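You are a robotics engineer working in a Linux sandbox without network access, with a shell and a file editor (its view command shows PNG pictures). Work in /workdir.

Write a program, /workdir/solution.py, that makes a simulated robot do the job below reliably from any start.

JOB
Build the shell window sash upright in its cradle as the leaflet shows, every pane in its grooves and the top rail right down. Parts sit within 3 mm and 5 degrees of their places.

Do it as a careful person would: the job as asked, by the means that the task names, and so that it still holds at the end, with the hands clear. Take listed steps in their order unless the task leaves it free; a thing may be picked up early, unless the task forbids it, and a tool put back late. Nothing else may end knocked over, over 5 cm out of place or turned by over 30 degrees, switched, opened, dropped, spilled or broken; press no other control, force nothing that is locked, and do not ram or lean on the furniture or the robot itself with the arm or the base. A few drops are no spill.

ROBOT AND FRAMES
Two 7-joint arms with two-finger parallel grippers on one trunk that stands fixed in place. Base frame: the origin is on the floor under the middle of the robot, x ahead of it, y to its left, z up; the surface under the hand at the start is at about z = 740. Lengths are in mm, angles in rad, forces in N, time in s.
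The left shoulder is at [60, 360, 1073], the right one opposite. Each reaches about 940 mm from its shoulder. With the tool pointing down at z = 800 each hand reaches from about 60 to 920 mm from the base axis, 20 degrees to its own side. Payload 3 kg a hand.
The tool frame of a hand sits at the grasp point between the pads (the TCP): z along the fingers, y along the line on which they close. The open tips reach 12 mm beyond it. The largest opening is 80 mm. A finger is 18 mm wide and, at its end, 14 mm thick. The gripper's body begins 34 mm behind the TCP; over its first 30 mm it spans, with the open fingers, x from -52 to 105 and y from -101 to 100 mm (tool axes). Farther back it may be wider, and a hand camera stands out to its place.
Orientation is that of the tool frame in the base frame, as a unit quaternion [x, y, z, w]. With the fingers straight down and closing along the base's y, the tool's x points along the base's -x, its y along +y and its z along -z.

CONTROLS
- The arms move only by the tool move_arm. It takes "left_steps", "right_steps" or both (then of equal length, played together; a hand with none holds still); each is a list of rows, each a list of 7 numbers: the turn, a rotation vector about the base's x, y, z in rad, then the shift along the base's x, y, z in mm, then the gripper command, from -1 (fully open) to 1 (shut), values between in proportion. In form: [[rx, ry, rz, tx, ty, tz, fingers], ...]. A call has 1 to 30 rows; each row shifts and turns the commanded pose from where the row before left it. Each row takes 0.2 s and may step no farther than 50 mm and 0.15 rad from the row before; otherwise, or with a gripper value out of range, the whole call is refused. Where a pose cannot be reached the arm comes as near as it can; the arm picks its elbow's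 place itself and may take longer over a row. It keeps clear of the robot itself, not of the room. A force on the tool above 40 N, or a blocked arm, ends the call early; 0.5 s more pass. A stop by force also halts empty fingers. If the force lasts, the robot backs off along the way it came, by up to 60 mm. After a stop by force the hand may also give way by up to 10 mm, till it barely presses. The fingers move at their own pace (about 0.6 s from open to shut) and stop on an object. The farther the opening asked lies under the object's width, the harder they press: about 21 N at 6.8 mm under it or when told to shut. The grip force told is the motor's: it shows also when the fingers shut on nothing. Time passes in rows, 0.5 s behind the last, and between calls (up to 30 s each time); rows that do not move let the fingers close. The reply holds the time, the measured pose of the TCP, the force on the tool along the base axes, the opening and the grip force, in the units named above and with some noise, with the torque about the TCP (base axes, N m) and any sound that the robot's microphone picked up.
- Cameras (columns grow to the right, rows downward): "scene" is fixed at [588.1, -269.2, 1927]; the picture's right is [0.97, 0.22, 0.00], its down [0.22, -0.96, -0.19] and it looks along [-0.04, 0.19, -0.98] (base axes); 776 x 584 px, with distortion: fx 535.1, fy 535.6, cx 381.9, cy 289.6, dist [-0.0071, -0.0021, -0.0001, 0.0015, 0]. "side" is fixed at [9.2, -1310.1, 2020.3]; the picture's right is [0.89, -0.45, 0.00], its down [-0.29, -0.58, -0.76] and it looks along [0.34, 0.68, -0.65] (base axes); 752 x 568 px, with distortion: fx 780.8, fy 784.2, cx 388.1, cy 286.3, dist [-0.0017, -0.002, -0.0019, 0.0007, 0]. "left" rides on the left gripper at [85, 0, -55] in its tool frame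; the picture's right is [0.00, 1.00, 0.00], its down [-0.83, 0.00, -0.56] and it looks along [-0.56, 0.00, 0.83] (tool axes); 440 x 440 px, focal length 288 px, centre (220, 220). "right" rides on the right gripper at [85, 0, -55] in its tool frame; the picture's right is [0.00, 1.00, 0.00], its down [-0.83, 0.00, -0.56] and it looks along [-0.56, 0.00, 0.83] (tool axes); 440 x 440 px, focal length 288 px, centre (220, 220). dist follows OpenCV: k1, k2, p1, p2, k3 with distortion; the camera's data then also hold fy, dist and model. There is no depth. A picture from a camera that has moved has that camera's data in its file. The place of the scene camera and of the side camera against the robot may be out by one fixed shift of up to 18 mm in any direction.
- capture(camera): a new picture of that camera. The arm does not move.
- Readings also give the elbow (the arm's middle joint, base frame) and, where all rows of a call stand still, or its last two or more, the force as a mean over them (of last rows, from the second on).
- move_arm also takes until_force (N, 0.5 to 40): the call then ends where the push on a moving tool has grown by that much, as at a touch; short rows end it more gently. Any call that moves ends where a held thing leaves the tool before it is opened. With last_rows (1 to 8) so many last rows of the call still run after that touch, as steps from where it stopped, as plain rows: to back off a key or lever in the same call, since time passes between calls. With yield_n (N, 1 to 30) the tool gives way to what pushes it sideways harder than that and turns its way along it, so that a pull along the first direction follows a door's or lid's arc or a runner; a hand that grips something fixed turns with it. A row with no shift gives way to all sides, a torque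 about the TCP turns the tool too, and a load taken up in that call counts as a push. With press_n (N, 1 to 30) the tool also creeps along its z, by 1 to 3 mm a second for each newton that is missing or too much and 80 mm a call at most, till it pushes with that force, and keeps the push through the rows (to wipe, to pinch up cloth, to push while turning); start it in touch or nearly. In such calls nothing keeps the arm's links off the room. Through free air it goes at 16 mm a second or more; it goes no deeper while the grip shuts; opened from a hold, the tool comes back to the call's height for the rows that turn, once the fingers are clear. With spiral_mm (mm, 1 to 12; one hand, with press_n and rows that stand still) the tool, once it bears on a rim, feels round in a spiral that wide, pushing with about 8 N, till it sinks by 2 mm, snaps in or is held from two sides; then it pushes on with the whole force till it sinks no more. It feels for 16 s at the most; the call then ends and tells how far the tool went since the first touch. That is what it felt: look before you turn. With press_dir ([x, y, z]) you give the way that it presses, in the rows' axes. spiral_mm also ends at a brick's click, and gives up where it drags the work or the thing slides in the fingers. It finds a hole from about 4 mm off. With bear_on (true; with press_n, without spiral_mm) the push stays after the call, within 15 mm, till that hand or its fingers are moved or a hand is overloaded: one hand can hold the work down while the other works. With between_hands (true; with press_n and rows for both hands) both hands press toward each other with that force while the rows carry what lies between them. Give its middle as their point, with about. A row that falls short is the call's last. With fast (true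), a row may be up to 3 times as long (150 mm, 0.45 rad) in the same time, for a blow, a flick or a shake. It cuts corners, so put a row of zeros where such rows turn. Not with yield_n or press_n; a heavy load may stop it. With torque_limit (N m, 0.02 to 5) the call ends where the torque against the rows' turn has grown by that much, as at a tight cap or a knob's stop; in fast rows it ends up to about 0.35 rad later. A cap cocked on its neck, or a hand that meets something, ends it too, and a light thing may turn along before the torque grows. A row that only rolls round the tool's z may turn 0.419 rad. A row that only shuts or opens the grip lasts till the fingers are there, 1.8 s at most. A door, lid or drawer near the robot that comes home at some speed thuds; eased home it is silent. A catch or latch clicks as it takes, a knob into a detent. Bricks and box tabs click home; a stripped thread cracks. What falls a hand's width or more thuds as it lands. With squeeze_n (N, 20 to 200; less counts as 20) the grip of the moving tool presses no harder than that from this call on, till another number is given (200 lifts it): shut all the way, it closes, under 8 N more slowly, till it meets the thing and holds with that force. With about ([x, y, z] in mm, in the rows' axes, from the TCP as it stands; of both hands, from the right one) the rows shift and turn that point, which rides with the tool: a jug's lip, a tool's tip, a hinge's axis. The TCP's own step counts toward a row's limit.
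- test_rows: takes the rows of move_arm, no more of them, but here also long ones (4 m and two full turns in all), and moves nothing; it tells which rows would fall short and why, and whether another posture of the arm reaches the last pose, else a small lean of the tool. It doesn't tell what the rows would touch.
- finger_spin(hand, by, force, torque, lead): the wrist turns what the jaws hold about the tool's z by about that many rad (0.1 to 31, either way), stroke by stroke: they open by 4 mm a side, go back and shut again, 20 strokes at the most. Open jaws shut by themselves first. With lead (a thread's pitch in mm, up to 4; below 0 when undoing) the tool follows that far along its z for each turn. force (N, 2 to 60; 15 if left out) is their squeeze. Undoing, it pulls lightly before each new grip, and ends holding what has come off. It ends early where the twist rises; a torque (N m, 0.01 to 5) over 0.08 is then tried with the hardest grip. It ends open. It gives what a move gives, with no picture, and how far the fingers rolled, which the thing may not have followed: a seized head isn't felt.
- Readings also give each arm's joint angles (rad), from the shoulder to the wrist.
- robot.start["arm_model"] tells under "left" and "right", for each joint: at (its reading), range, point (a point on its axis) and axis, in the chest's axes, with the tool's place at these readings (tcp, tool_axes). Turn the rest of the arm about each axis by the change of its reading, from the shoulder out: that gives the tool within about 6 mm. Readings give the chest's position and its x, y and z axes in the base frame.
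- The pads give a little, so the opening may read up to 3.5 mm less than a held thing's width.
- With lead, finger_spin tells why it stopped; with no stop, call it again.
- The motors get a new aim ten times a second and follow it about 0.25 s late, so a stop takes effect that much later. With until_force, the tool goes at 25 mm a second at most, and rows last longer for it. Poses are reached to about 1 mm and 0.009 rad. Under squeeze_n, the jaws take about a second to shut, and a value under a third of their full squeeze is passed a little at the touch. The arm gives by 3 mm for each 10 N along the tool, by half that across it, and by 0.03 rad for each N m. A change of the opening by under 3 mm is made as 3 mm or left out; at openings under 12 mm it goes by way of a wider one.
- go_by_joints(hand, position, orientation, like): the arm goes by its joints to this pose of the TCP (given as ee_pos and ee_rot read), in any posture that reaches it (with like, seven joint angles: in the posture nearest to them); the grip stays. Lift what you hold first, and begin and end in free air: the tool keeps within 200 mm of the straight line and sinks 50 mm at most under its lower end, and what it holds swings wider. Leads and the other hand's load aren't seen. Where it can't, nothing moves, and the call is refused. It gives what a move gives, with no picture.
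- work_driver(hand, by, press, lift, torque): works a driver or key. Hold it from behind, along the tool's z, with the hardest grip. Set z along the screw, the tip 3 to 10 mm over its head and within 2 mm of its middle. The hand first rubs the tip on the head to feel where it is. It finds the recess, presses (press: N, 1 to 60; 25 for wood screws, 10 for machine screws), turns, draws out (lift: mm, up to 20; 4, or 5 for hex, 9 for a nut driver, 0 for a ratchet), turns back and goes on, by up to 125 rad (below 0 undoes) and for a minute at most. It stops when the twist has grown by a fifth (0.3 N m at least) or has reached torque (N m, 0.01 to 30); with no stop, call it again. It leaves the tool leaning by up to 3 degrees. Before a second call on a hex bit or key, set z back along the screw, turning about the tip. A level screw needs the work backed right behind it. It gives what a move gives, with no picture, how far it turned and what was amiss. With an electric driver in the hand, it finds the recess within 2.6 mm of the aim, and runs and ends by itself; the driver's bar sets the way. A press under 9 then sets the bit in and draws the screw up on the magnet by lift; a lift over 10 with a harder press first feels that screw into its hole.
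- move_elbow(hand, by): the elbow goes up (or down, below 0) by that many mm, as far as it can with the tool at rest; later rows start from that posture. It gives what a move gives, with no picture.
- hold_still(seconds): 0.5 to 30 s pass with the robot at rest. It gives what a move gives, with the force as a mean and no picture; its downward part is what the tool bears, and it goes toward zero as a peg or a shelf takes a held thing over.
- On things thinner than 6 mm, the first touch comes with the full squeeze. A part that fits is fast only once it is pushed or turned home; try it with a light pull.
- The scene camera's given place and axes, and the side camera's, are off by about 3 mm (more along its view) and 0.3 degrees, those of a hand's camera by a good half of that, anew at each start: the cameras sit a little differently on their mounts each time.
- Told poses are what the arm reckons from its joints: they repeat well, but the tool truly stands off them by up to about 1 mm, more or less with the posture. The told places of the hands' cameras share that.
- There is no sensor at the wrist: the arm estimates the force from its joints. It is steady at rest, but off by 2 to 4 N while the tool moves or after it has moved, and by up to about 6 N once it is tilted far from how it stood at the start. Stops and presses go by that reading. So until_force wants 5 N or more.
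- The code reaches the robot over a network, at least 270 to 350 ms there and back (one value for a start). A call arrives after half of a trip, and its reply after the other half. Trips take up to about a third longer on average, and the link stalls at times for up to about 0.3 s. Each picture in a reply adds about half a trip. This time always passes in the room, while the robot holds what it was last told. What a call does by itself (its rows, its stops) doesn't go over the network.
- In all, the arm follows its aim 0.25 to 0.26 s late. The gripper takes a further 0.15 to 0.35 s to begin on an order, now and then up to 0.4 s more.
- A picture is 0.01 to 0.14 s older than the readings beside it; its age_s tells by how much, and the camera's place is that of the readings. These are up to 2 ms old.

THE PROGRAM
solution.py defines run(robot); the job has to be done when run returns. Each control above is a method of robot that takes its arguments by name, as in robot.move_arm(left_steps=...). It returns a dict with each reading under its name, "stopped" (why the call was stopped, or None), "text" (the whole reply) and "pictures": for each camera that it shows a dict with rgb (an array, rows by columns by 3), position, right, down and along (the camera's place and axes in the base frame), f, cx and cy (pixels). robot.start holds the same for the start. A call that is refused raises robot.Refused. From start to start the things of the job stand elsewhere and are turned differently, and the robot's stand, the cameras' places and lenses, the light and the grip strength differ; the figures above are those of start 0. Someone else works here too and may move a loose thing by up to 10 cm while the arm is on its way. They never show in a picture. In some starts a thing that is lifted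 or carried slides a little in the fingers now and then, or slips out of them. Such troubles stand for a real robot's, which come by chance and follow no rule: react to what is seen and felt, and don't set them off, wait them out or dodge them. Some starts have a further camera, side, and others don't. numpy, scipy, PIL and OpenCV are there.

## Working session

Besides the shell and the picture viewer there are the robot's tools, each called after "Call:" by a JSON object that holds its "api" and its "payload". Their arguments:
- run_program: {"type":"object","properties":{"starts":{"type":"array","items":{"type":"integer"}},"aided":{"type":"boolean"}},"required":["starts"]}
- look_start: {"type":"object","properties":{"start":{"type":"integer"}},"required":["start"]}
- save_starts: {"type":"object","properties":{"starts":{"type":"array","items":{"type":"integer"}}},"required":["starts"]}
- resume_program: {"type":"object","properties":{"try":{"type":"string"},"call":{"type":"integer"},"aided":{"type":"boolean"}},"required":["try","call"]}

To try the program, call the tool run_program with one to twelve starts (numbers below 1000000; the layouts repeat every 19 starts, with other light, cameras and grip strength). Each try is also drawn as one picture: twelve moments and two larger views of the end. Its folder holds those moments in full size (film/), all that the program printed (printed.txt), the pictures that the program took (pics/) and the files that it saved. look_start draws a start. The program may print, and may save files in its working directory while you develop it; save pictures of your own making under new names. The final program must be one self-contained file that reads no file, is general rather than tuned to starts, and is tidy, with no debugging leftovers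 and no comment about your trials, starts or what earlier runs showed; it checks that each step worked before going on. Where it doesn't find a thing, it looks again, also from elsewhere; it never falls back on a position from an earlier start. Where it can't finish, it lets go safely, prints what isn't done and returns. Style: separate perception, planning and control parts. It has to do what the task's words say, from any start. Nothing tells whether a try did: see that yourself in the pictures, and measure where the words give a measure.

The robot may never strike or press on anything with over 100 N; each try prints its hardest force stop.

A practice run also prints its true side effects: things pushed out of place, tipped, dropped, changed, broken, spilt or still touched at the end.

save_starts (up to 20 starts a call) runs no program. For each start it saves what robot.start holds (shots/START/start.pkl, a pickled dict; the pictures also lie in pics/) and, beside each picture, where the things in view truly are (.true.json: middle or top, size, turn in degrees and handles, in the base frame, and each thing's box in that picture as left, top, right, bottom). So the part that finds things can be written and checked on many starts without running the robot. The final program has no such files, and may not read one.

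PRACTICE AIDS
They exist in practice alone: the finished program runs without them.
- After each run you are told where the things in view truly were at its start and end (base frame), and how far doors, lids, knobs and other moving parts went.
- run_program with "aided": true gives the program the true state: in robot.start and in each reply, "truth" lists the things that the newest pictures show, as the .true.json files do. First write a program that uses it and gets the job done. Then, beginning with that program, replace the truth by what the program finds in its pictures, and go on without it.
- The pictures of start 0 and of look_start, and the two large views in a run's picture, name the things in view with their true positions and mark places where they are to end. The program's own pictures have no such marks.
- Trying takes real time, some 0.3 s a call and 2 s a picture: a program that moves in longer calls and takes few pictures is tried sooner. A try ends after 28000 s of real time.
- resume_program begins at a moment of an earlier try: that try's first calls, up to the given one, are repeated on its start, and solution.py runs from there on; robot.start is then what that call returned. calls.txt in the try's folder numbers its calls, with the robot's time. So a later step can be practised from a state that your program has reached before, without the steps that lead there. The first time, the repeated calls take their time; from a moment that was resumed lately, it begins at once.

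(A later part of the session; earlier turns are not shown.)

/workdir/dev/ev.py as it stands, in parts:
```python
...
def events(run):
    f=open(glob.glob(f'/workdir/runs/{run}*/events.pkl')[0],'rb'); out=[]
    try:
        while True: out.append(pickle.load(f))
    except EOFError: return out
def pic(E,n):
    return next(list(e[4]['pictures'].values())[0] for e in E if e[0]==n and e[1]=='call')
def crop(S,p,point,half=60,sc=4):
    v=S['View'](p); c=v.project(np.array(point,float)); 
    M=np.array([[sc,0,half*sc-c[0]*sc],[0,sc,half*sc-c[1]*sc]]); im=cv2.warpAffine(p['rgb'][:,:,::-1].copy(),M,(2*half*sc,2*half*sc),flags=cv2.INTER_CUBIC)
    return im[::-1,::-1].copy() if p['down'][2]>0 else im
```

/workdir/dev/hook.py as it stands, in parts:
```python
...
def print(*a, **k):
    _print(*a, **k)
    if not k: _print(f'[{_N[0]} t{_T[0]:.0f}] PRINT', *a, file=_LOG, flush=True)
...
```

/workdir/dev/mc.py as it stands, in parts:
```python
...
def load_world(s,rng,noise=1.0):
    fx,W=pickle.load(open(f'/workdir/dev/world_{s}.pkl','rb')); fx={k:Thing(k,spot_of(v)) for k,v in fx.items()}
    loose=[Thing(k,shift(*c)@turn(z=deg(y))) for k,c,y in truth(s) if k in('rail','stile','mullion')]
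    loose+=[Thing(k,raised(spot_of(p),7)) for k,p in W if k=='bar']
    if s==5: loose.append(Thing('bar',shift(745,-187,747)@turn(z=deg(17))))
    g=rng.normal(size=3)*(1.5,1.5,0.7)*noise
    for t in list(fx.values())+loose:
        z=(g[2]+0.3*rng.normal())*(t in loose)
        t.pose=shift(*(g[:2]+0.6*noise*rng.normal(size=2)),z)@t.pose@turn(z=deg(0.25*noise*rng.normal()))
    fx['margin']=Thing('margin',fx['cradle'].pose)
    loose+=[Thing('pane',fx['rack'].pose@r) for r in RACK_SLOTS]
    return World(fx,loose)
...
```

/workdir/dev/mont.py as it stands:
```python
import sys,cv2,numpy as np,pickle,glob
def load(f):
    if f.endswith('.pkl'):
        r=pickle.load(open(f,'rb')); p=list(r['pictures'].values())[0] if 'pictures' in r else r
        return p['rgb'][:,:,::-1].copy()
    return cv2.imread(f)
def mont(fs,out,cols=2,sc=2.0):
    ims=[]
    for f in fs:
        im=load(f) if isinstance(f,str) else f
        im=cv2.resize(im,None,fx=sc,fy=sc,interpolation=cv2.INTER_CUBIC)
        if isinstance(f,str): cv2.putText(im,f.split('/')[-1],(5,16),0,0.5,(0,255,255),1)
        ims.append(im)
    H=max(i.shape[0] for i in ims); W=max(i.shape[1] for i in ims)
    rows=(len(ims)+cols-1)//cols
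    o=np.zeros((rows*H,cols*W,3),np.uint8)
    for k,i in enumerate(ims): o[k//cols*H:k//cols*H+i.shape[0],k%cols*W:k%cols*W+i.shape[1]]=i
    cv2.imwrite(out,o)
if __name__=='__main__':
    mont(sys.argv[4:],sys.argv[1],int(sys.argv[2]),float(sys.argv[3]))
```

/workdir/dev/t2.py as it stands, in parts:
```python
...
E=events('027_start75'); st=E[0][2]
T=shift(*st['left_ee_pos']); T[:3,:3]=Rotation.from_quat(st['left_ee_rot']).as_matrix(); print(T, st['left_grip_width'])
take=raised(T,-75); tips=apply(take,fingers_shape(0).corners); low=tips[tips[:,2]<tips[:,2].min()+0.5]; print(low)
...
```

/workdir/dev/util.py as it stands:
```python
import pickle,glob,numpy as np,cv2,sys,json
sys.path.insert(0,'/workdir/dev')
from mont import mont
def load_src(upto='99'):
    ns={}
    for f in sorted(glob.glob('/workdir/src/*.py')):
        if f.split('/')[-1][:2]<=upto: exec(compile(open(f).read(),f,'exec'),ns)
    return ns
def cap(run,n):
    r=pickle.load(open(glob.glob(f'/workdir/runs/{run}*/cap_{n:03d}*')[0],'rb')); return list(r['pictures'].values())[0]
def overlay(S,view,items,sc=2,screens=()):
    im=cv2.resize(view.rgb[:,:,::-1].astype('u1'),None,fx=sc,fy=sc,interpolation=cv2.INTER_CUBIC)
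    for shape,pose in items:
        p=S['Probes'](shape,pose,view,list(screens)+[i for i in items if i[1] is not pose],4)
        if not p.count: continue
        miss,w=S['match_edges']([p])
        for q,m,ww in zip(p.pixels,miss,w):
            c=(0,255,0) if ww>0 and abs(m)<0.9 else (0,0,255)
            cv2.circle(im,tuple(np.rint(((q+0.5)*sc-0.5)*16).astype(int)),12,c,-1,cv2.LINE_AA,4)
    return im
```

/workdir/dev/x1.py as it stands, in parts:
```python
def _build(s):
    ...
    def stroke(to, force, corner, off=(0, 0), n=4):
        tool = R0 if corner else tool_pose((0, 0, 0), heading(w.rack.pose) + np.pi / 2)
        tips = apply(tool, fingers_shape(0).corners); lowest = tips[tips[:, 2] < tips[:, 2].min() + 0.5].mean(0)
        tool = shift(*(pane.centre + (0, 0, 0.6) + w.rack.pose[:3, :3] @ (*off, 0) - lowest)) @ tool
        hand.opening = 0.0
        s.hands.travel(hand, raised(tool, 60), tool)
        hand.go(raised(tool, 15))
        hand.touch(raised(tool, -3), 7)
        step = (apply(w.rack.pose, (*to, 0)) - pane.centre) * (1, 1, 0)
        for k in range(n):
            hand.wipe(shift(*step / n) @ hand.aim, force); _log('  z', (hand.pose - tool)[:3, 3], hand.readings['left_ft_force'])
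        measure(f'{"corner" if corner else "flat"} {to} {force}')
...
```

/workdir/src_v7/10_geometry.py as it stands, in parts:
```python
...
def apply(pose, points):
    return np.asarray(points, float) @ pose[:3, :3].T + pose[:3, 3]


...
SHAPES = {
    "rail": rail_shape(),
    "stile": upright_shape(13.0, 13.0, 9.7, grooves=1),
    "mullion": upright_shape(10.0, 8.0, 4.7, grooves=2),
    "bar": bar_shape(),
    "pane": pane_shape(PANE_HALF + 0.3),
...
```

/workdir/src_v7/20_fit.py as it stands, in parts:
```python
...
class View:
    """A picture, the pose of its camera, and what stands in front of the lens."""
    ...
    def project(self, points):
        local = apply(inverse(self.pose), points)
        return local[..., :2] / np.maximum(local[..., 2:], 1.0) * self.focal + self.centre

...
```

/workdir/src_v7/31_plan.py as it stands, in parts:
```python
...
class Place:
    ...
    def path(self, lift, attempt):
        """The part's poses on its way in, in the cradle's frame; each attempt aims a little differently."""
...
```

View /workdir/runs/037_start106/film.png

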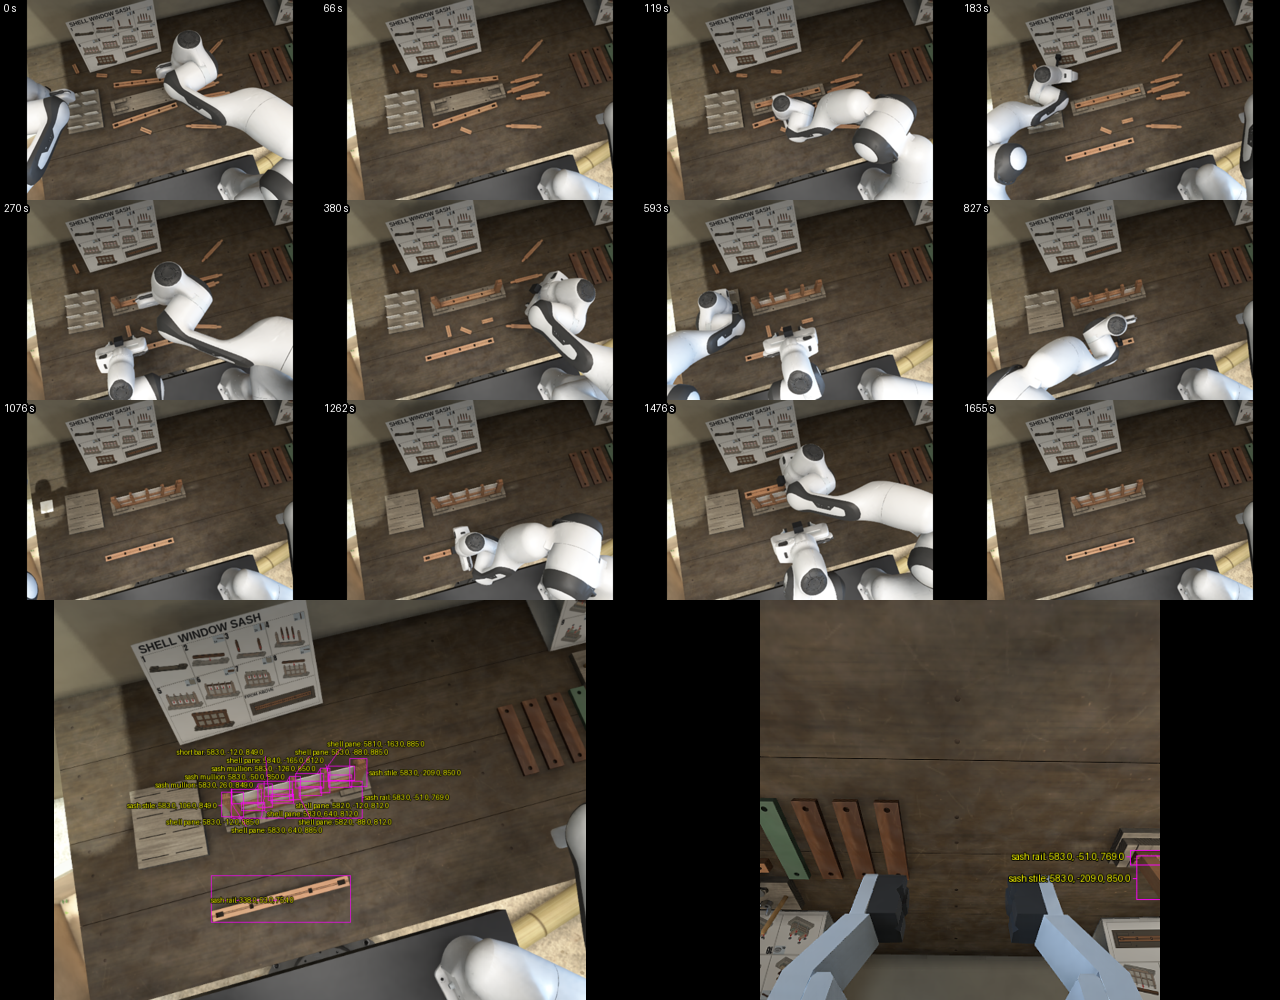

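```bash
cd /workdir/dev && cat ev.py && cat pv.py | head -40 && cat > /tmp/q2.py <<'E'
import sys; sys.path.insert(0,'/workdir/dev')
from ev import *
import cv2
E=events('037_start106')
ims=[]
for e in E:
    if e[1]=='call' and e[2]=='capture' and 412<=e[0]<=438:
        for k,p in e[4]['pictures'].items():
            im=np.array(p['rgb']).copy(); im=cv2.resize(im,None,fx=1.4,fy=1.4,interpolation=cv2.INTER_CUBIC); cv2.putText(im,f'{e[0]} {k}',(5,20),0,0.6,(255,255,0),2); ims.append(im)
print(len(ims))
while len(ims)%3: ims.append(ims[0]*0)
cv2.imwrite('/workdir/v/s106.png',np.vstack([np.hstack(ims[i:i+3]) for i in range(0,len(ims),3)])[:,:,::-1])
for e in E:
    if e[1]=='call' and 414<=e[0]<=425 and e[2]!='capture': print(e[0],e[4]['left_ee_pos'],e[4]['left_ee_rot'],e[4]['left_grip_width'],e[4]['left_ft_force'],e[4]['stopped'])
E
python /tmp/q2.py
```

```text
from util import *
def events(run):
    f=open(glob.glob(f'/workdir/runs/{run}*/events.pkl')[0],'rb'); out=[]
    try:
        while True: out.append(pickle.load(f))
    except EOFError: return out
def pic(E,n):
    return next(list(e[4]['pictures'].values())[0] for e in E if e[0]==n and e[1]=='call')
def crop(S,p,point,half=60,sc=4):
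    v=S['View'](p); c=v.project(np.array(point,float)); 
    M=np.array([[sc,0,half*sc-c[0]*sc],[0,sc,half*sc-c[1]*sc]]); im=cv2.warpAffine(p['rgb'][:,:,::-1].copy(),M,(2*half*sc,2*half*sc),flags=cv2.INTER_CUBIC)
    return im[::-1,::-1].copy() if p['down'][2]>0 else im
"""pv.py RUN scale n... : pictures with the last fits of that call drawn on."""
from ev import *
S=load_src(); globals().update(S); E=events(sys.argv[1]); sc=float(sys.argv[2]); ims=[]
for n in map(int,sys.argv[3:]):
    p=pic(E,n); im=cv2.resize(p['rgb'][:,:,::-1].copy(),None,fx=sc,fy=sc,interpolation=cv2.INTER_CUBIC); v=View(p)
    last={}
    for e in E:
        if e[1]=='fit' and e[0] in(n,n+1) and e[3]!='sash':
            for vp in e[6]:
                if norm(vp[:3,3]-v.eye)<12: last[(e[3],tuple((e[4][:3,3]/25).round()))]=(e[3],e[5],vp)
    for k,pose,vp in list(last.values())[-6:]:
        v.pose=vp; P=apply(pose,SHAPES[k].points[::2]); P=P[v.sees(P,[(SHAPES[k],pose)])]
        for q in v.project(P): cv2.circle(im,tuple(np.rint((q+.5)*sc-.5).astype(int)),0,(0,255,0),-1)
    if p['down'][2]>0.5: im=im[::-1,::-1].copy()
    cv2.putText(im,str(n),(5,20),0,0.7,(0,0,255),2); ims.append(im)
mont(ims,'../v/a.png',2 if len(ims) in(2,4) else 3,1)
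7
414 [398.4, 660.5, 739.5] [0.003, -0.706, 0.708, -0.001] 25.5 [3.4, -4.6, 1.2] None
415 [399.5, 617.8, 739.7] [0.002, -0.706, 0.708, 0.0] 25.5 [4.2, -4.1, 2.0] None
416 [399.5, 584.8, 740.2] [0.003, -0.707, 0.708, 0.0] 25.5 [4.7, -2.7, 0.7] None
417 [399.4, 584.9, 740.7] [0.002, -0.706, 0.708, -0.001] 0.8 [4.4, -2.7, 2.0] None
418 [559.9, -72.0, 1028.3] [0.632, 0.769, -0.071, -0.062] 0.8 [1.6, -0.8, -1.9] None
419 [581.5, -162.7, 1020.1] [0.707, 0.708, -0.001, -0.001] 0.4 [-0.4, 1.1, -0.3] None
420 [581.5, -162.4, 1019.8] [0.708, 0.706, 0.0, -0.001] 0.4 [0.1, 0.3, -0.4] None
423 [581.3, -159.1, 922.7] [0.708, 0.706, 0.001, -0.001] 0.4 [-1.5, -3.4, 0.4] None
424 [581.7, -158.1, 922.9] [0.708, 0.706, 0.005, -0.004] 12.5 [-0.8, -0.8, -0.6] None
425 [580.6, -158.8, 993.2] [0.708, 0.706, 0.005, -0.004] 12.5 [0.6, -0.7, -1.3] None
```

View /workdir/v/s106.png

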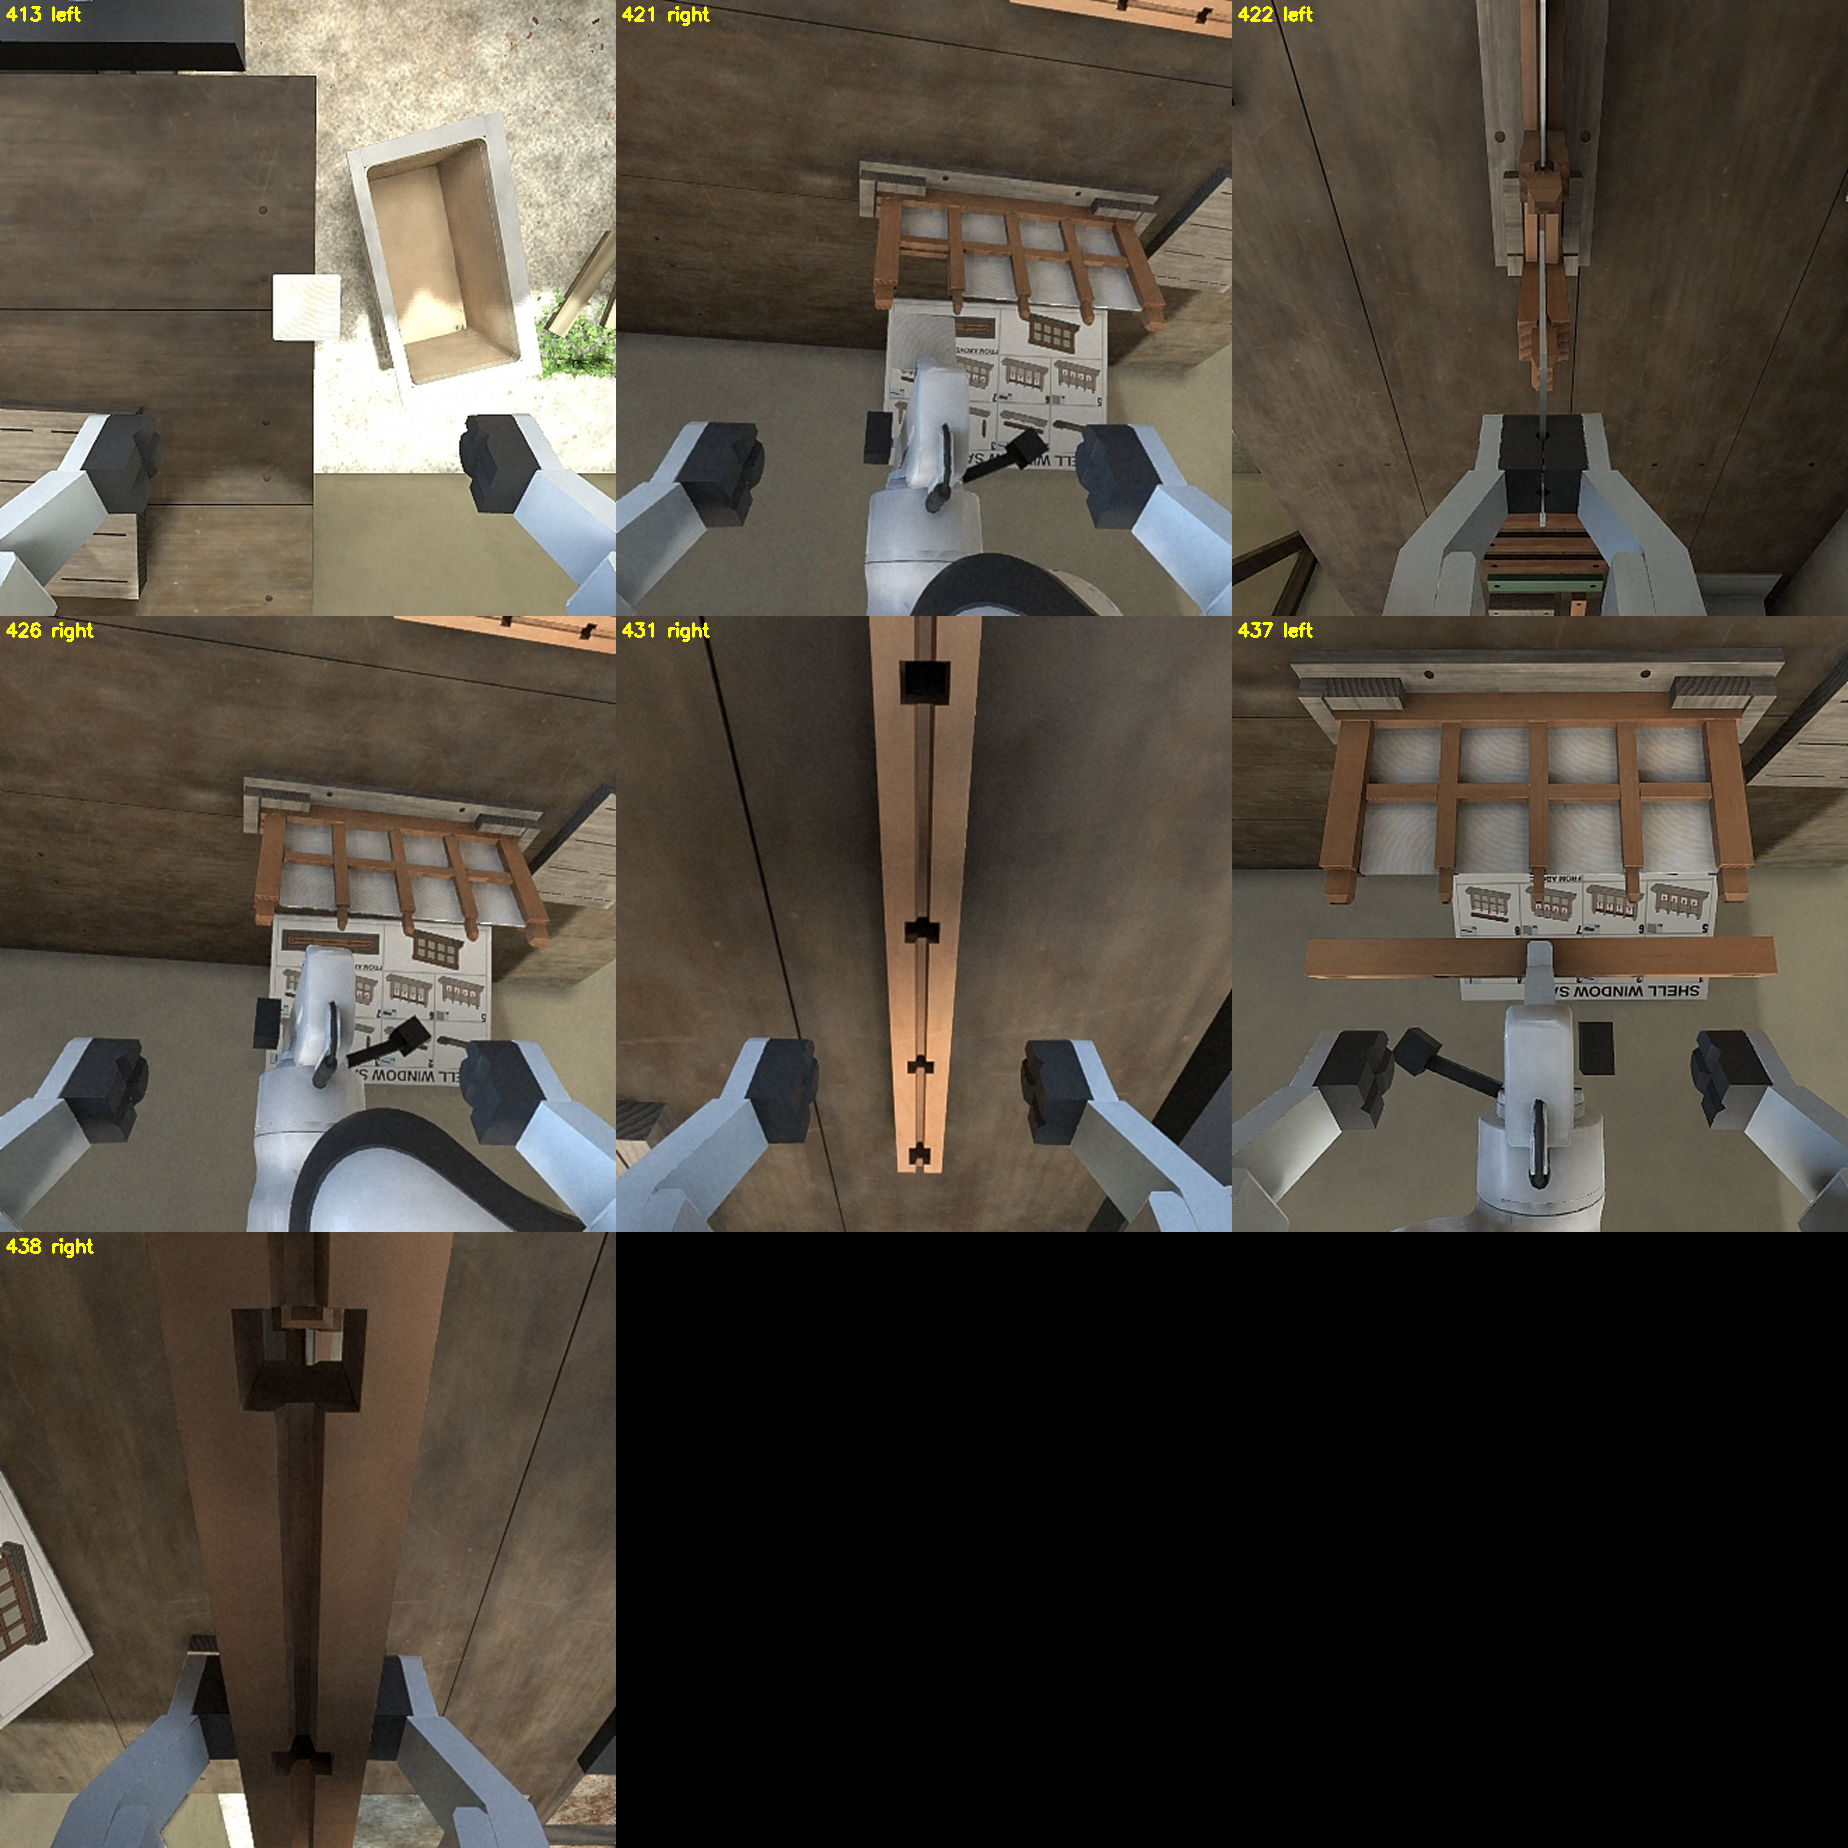

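```bash
cd /workdir && cat src/22_track.py && cat src/20_fit.py
```

```text
# =============================================================================
# Perception: a closer look at things whose place is about known
# =============================================================================

def fit_held(part, guess, tool, views, screens):
    """Fits a part in a hand, which can only have slid and turned between the flat pads."""
    across = np.abs(guess[:3, :3].T @ tool[:3, 1]) > 0.7

    def fit(pose, slide, some):
        sigma = np.r_[np.where(across, 1.0, slide), np.where(across, 0.8 * slide, 0.4)]
        return (fit_shape if part.kind == "pane" else fit_along)(part.shape, pose, sigma, some, screens)

    near = fit(guess, 2.0, views)
    fits = [near, fit(fit(guess, 7.0, views[:1]).pose, 1.5, views)]
    if max(one.support for one in fits) < 0.8:
        fits += [fit(tool @ turn(y=by) @ inverse(tool) @ guess, 3.0, views) for by in deg([-7, 7, -14, 14, -22, 22])]
    # A pane's outline is faint against the leaflet, so it takes more to believe that it has slid.
    return max(fits, key=lambda one: one.merit * (1.2 if one is near and part.kind == "pane" else 1.0))


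def fit_in_slot(pane, views, screens, slide):
    """Fits a pane that has dropped back into its slot, where it may have come to rest on a corner."""
    guesses = [raised(pane.pose, PANE_HALF * (np.cos(lean) + abs(np.sin(lean)) - 1)) @ turn(y=lean)
               for lean in deg(np.arange(-40, 41, 8))]
    return max((fit_shape(pane.shape, guess, (slide, 0.5, slide, 0.5, 4, 0.3), views, screens) for guess in guesses),
               key=lambda fit: fit.merit)


def align_view(view, sash, pose, screens):
    """Sets a view's camera right against the sash.  Tells whether that worked."""
    fit = fit_shape(sash, pose, (1.5, 1.5, 1.5, 0.15, 0.15, 0.2), [view], screens)
    if fit.good(0.5, 80):
        view.move(pose @ inverse(fit.pose))
    return fit.good(0.5, 80)


def likeness(part, pose, view, screens, wood):
    """How much of a pane's or a bar's face, were it at the pose, has its colour.  wood: the sash's colour."""
    if part.kind == "pane":
        points = corners(np.linspace(-20, 20, 9), (0,), np.linspace(-23, 23, 16))
    else:
        front = np.sign(apply(inverse(pose), view.eye)[1])
        section = [(10, z) for z in np.linspace(-6, 6, 7)] + [(7, 7), (4, 7)]
        points = [(x, front * y, z) for x in np.linspace(-25, 25, 14) for y, z in section]
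    points = apply(pose, points)
    points = points[view.sees(points, screens)]
    if len(points) < 30:
        return 0.0
    if part.kind == "bar":
        return np.mean(warmth(colours(view, points)) > warmth(wood) - 0.35)
    above, below = (paleness(colours(view, points + (0, 0, by))) for by in (2.5, -2.5))
    return np.mean((np.minimum(above, below) > paleness(wood) + 0.45) & (np.abs(above - below) < 0.2))


def height_by_colour(part, most, view, screens, wood):
    """About how far a pane or a bar stands above its place; None if it is not seen on the way there."""
    heights = np.arange(0, most, 2.0)
    shares = np.array([likeness(part, raised(part.pose, by), view, screens, wood) for by in heights])
    if shares.max() < 0.75:
        return None
    first = np.argmax(shares >= 0.75)
    return heights[first + (0 if part.kind == "pane" else shares[first:first + 4].argmax())]


def height_by_edges(part, heights, view, screens):
    """How far the highest end of a wooden part stands above its place; None if it is at none of the heights."""
    up, across = np.abs(part.pose[2, :3]) > 0.7, np.arange(3) == 1
    sigma = np.r_[np.where(up, 5.0 if up[0] else 2.5, 0.6), np.where(across, 1.0, 0.2)]
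    best = None
    for by in heights:
        fit = fit_shape(part.shape, raised(part.pose, by), sigma, [view], screens)
        best = fit if best is None or fit.merit > best.merit else best
        if best.good(0.75, 12):
            break
    if not best.good(0.55, 12):
        return None
    return (apply(best.pose, part.shape.corners) - apply(part.pose, part.shape.corners))[:, 2].max()


def height_above(part, most, view, things):
    """How far a built part stands above its place; None if it is not seen on the way there."""
    screens = screens_of(things, part)
    if part.kind not in ("pane", "bar"):
        return height_by_edges(part, np.arange(0, most, 8.0), view, screens)
    frame = np.vstack([apply(thing.pose, thing.shape.skin) for thing in things
                       if thing.kind in ("stile", "mullion") and thing.top > TABLE + 100])
    frame = frame[view.sees(frame, screens)]
    if not len(frame):
        return None
    height = height_by_colour(part, most, view, screens, np.median(colours(view, frame), axis=0))
    if height is None or part.kind == "pane":
        return height
    closer = height_by_edges(part, [height], view, screens)
    return height if closer is None or abs(closer - height) > 5 else closer

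# =============================================================================
# Perception: pictures and the fitting of shapes to their edges
# =============================================================================

CAMERA_IN_TOOL = shift(85, 0, -55) @ turn(y=-np.arctan2(0.5607, 0.828)) @ turn(z=np.pi / 2)


class View:
    """A picture, the pose of its camera, and what stands in front of the lens."""

    def __init__(self, picture, mount=np.eye(4), opening=None):
        told = np.eye(4)
        told[:3] = np.column_stack([picture[key] for key in ("right", "down", "along", "position")])
        told[:3, :3] = Rotation.from_matrix(told[:3, :3]).as_matrix()
        self.pose = told @ mount
        self.tool = told @ inverse(CAMERA_IN_TOOL)
        self.focal = np.array([picture["f"], picture.get("fy", picture["f"])])
        self.centre = np.array([picture["cx"], picture["cy"]]) - 0.5
        self.rgb = picture["rgb"].astype(np.float32)
        self.smooth = cv2.GaussianBlur(self.rgb, (0, 0), 0.6)
        self.size = np.array(self.rgb.shape[1::-1])
        self.screens = [] if opening is None else [(fingers_shape(round(opening)), self.tool)]

    @property
    def eye(self):
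        return self.pose[:3, 3]

    def move(self, correction):
        """Corrects the camera's pose, and with it that of the hand that bears it."""
        self.screens = [(shape, correction @ pose if pose is self.tool else pose) for shape, pose in self.screens]
        self.pose, self.tool = correction @ self.pose, correction @ self.tool

    def project(self, points):
        local = apply(inverse(self.pose), points)
        return local[..., :2] / np.maximum(local[..., 2:], 1.0) * self.focal + self.centre

    def rays(self, pixels):
        flat = (np.asarray(pixels, float) - self.centre) / self.focal
        return np.concatenate([flat, np.ones_like(flat[..., :1])], -1) @ self.pose[:3, :3].T

    def on_level(self, pixels, z):
        rays = self.rays(pixels)
        return self.eye + rays * ((z - self.eye[2]) / np.minimum(rays[..., 2:], -1e-3))

    def sees(self, points, screens=(), border=3):
        """Which points are in the picture and behind none of the (shape, pose) screens."""
        pixels = self.project(points)
        seen = ((pixels > border) & (pixels < self.size - 1 - border)).all(1)
        seen &= (points - self.eye) @ self.pose[:3, 2] > 10
        for shape, pose in list(screens) + self.screens:
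            if seen.any():
                back = inverse(pose)
                seen[seen] = ~shape.hides(apply(back, self.eye), apply(back, points[seen]))
        return seen

    def clear(self, screens=()):
        """An image that is 0 on the screens and along the border, and rises to 1 off them."""
        mask = np.ones(self.rgb.shape[:2], np.uint8)
        for shape, pose in list(screens) + self.screens:
            for solid in shape.solids:
                solid = apply(pose, solid)
                if ((solid - self.eye) @ self.pose[:3, 2]).max() > 10:
                    outline = np.clip(self.project(solid), -20000, 20000).astype(np.int32)
                    cv2.fillConvexPoly(mask, cv2.convexHull(outline), 0)
        mask[[0, -1]] = mask[:, [0, -1]] = 0
        return np.clip((cv2.distanceTransform(mask, cv2.DIST_L2, 3) - 3) / 20, 0, 1)

    def sample(self, image, pixels):
        pixels = pixels.astype(np.float32)
        return cv2.remap(image, pixels[..., 0], pixels[..., 1], cv2.INTER_LINEAR, borderMode=cv2.BORDER_REPLICATE)


class Probes:
    """Short scans across the edges that a shape at a pose should show in a view."""

    STEP = 0.5

    def __init__(self, shape, pose, view, screens, reach):
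        points = apply(pose, shape.points)
        keep = np.flatnonzero(view.sees(points, [(shape, pose)] + list(screens)))
        pixels = view.project(points[keep])
        along = view.project(points[keep] + 0.2 * shape.tangents[keep] @ pose[:3, :3].T) - pixels
        along /= norm(along, axis=1, keepdims=True) + 1e-9
        normals = along[:, ::-1] * (1, -1)
        chosen = self.uncrowded(pixels, normals)
        self.local, self.pixels, self.normals = shape.points[keep][chosen], pixels[chosen], normals[chosen]
        self.count = len(chosen)
        self.offsets = np.arange(-reach, reach + 0.01, self.STEP)
        self.slopes = np.zeros((self.count, 6))
        self.strength = np.zeros((self.count, len(self.offsets)), np.float32)
        if self.count:
            for axis, size in enumerate((0.1, 0.1, 0.1, 0.001, 0.001, 0.001)):
                moved = view.project(apply(pose @ twist(np.eye(6)[axis] * size), self.local))
                self.slopes[:, axis] = ((moved - self.pixels) * self.normals).sum(1) / size
            self.strength = self.scan(view, along[chosen])

    @staticmethod
    def uncrowded(pixels, normals):
        """Spread out probes that have no second edge running close beside them."""
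        if not len(pixels):
            return np.zeros(0, int)
        first, second = cKDTree(pixels).query_pairs(3.0, output_type="ndarray").T
        gap = np.abs(((pixels[first] - pixels[second]) * normals[first]).sum(1))
        close = (gap > 0.8) & (gap < 2.2) & (np.abs((normals[first] * normals[second]).sum(1)) > 0.9)
        free = np.setdiff1d(np.arange(len(pixels)), np.r_[first[close], second[close]])
        return free[np.unique((pixels[free] / 2.5).astype(int), axis=0, return_index=True)[1]]

    def scan(self, view, along):
        """The relative change of colour across the edge, at each offset."""
        steps = np.arange(-2, len(self.offsets) + 2) * self.STEP + self.offsets[0]
        line = self.pixels[:, None] + steps[:, None] * self.normals[:, None]
        colour = sum(view.sample(view.smooth, line + side * along[:, None]) for side in (-1.2, 0, 1.2)) / 3
        change = norm(colour[:, 3:-1] - colour[:, 1:-3], axis=2)
        return change / (0.25 * cv2.blur(colour.mean(2), (9, 1))[:, 2:-2] + 25)


class Fit:
    """Where a shape was found, and how well the pictures bear that out.

    count      the number of probes
    support    the share of them that lie on an edge
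    crosswise  the same for the edges that run across the shape's length
    clarity    the support with faint edges counting less
    """

    def __init__(self, pose, count=0, support=0.0, crosswise=0.0, clarity=0.0):
        self.pose, self.count, self.support, self.crosswise, self.clarity = pose, count, support, crosswise, clarity

    @property
    def merit(self):
        return self.support * self.count ** 0.3

    def good(self, support=0.55, count=25):
        return self.support >= support and self.count >= count and self.crosswise > 0.4


def edge_peaks(strength):
    """Edge candidates along the scans: their weights and their sub-step offsets."""
    left, middle, right = strength[:, :-2], strength[:, 1:-1], strength[:, 2:]
    nearby = cv2.dilate(strength, np.ones((1, 11), np.uint8))[:, 1:-1]
    peak = (middle > left) & (middle >= right) & (middle > 0.055) & (middle > 0.4 * nearby)
    weight = np.where(peak, middle / (middle + 0.12), 0).astype(np.float32)
    fraction = np.where(peak, 0.5 * (left - right) / np.minimum(left - 2 * middle + right, -1e-6), 0)
    return np.pad(weight, ((0, 0), (1, 1))), np.pad(fraction, ((0, 0), (1, 1)))


def best_shift(slopes, weight, sigma):
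    """Searches, coarse to fine, for the change of pose that puts most probes on edges."""
    rng = np.random.default_rng(0)
    some = rng.permutation(len(slopes))[:400]
    slopes, weight = slopes[some], weight[some]
    middle, rows = weight.shape[1] // 2, np.arange(len(some))
    pixel = 1 / (np.sqrt((slopes ** 2).mean(0)) + 1e-6)
    tries = np.vstack([np.zeros(6), rng.normal(size=(3000, 6)) * sigma * 1.3])
    for blur in (2.5, 1.6, 1.0, 0.7):
        taps = np.exp(-0.5 * (np.arange(-12, 13) * Probes.STEP / blur) ** 2)
        padded = np.pad(weight, ((0, 0), (12, 12)))
        field = np.max([tap * padded[:, k:k + weight.shape[1]] for k, tap in enumerate(taps)], axis=0)
        index = np.clip(np.rint(tries @ slopes.T / Probes.STEP).astype(int) + middle, 0, 2 * middle)
        score = field[rows, index].mean(1) - 0.002 * ((tries / (sigma + 1e-9)) ** 2).sum(1)
        best = tries[np.argsort(-score)[:60]]
        jitter = rng.normal(size=(1200, 6)) * np.minimum(0.5 * sigma, 0.5 * blur * pixel)
        tries = np.vstack([best, np.repeat(best, 20, axis=0) + jitter])
    return best[0]


def match_edges(probes):
    """The offset of the nearest edge at each probe, and its weight (0 for none)."""
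    weight, fraction = edge_peaks(np.vstack([p.strength for p in probes]))
    offsets = probes[0].offsets
    pick = (weight * np.exp(-0.5 * (offsets / 1.3) ** 2)).argmax(1)
    rows = np.arange(len(pick))
    return offsets[pick] + fraction[rows, pick] * Probes.STEP, weight[rows, pick]


def fit_shape(shape, guess, sigma, views, screens=(), search=True):
    """Fits a shape to edges.  sigma: how far off the guess may be, in its own axes (mm, degrees)."""
    sigma = np.r_[sigma[:3], deg(sigma[3:])].astype(float)

    def probe(pose, reach):
        return [Probes(shape, pose, view, screens, reach) for view in views]

    pose = guess
    probes = probe(pose, 3)
    if sum(p.count for p in probes) < 8:
        return Fit(guess)
    if search:
        swing = np.sqrt(((np.vstack([p.slopes for p in probes]) * sigma) ** 2).sum(1))
        probes = probe(pose, int(np.clip(3 * np.percentile(swing, 90), 4, 45)))
        weight = edge_peaks(np.vstack([p.strength for p in probes]))[0]
        pose = pose @ twist(best_shift(np.vstack([p.slopes for p in probes]), weight, sigma))
    prior = np.diag(1 / (sigma + 1e-6) ** 2)
    for scale in (1.2, 0.8, 0.6, 0.5, 0.5):
        probes = probe(pose, 4)
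        slopes = np.vstack([p.slopes for p in probes])
        if len(slopes) < 8:
            return Fit(guess)
        miss, weight = match_edges(probes)
        trust = 0.5 * weight / (1 + (miss / scale) ** 2) ** 2
        normal = slopes.T @ (slopes * trust[:, None]) + prior
        pose = pose @ twist(np.linalg.solve(normal, slopes.T @ (trust * miss) - prior @ difference(guess, pose)))
    miss, lengthwise = np.where(weight > 0, np.abs(miss), np.inf), np.abs(slopes[:, 0])
    across = (miss < np.maximum(0.9, 1.5 * lengthwise))[lengthwise > 0.3 * norm(slopes[:, :3], axis=1)]
    on_edge = miss < 0.9
    return Fit(pose, len(miss), on_edge.mean(), (across.sum() + 2) / (len(across) + 3), np.mean(on_edge * weight ** 2))


def fit_along(shape, guess, sigma, views, screens):
    """Fits a wooden part.  Its long edges match wherever it is slid along itself, so in doubt that is tried."""
    fit = fit_shape(shape, guess, sigma, views, screens)
    if fit.support > 0.5 and fit.crosswise < 0.75:
        slid = [fit_shape(shape, fit.pose @ shift(x), np.r_[3, np.minimum(sigma[1:], 1)], views, screens)
                for by in np.arange(8, 0.5 * shape.high[0], 8) for x in (by, -by)]
        best = max(slid, key=lambda one: one.support + 0.3 * one.crosswise)
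        if best.support > fit.support + 0.03 and best.crosswise > max(fit.crosswise + 0.15, 0.7):
            return best
    return fit
```

```bash
cd /workdir/dev && cat util.py | head -40; cat > /tmp/q3.py <<'E'
import sys; sys.path.insert(0,'/workdir/dev')
from ev import *
S=load_src(); globals().update(S)
E=events('037_start106')
fits=[e for e in E if e[1]=='fit' and e[0]==422 and e[3]=='pane']
p=pic(E,421); v=View(p); v.pose=fits[0][6][0]
ims=[]
sc=6; half=55
c=v.project(fits[0][4][:3,3]-(0,0,15))
M=np.array([[sc,0,half*sc-c[0]*sc],[0,sc,half*sc-c[1]*sc]])
base=cv2.warpAffine(p['rgb'][:,:,::-1].copy(),M,(2*half*sc,2*half*sc),flags=cv2.INTER_CUBIC)
ims.append(base[::-1,::-1].copy())
im=base.copy()
for pose,col in ((fits[0][4],(0,0,255)),(fits[2][5],(0,255,0))):
    P=apply(pose,SHAPES['pane'].points)
    for q in v.project(P): cv2.circle(im,tuple(np.rint(M@np.r_[q,1]).astype(int)),1,col,-1)
ims.append(im[::-1,::-1].copy())
ims.append(crop(S,pic(E,437),(583,-180,890),55,6))
ims.append(crop(S,pic(E,426),(583,-180,890),55,6))
cv2.imwrite('/workdir/v/a.png',np.vstack([np.hstack(ims[:2]),np.hstack(ims[2:])]))
print(fits[0][4].round(2),fits[2][5].round(2))
E
python /tmp/q3.py
```

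```text
import pickle,glob,numpy as np,cv2,sys,json
sys.path.insert(0,'/workdir/dev')
from mont import mont
def load_src(upto='99'):
    ns={}
    for f in sorted(glob.glob('/workdir/src/*.py')):
        if f.split('/')[-1][:2]<=upto: exec(compile(open(f).read(),f,'exec'),ns)
    return ns
def cap(run,n):
    r=pickle.load(open(glob.glob(f'/workdir/runs/{run}*/cap_{n:03d}*')[0],'rb')); return list(r['pictures'].values())[0]
def overlay(S,view,items,sc=2,screens=()):
    im=cv2.resize(view.rgb[:,:,::-1].astype('u1'),None,fx=sc,fy=sc,interpolation=cv2.INTER_CUBIC)
    for shape,pose in items:
        p=S['Probes'](shape,pose,view,list(screens)+[i for i in items if i[1] is not pose],4)
        if not p.count: continue
        miss,w=S['match_edges']([p])
        for q,m,ww in zip(p.pixels,miss,w):
            c=(0,255,0) if ww>0 and abs(m)<0.9 else (0,0,255)
            cv2.circle(im,tuple(np.rint(((q+0.5)*sc-0.5)*16).astype(int)),12,c,-1,cv2.LINE_AA,4)
    return im
[[   0.     -1.     -0.    583.89]
 [   1.      0.     -0.   -161.06]
 [   0.     -0.      1.    992.92]
 [   0.      0.      0.      1.  ]] [[ 0.0000e+00 -1.0000e+00 -0.0000e+00  5.8370e+02]
 [ 1.0000e+00  0.0000e+00  1.0000e-02 -1.6646e+02]
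 [-1.0000e-02 -0.0000e+00  1.0000e+00  9.8054e+02]
 [ 0.0000e+00  0.0000e+00  0.0000e+00  1.0000e+00]]
```

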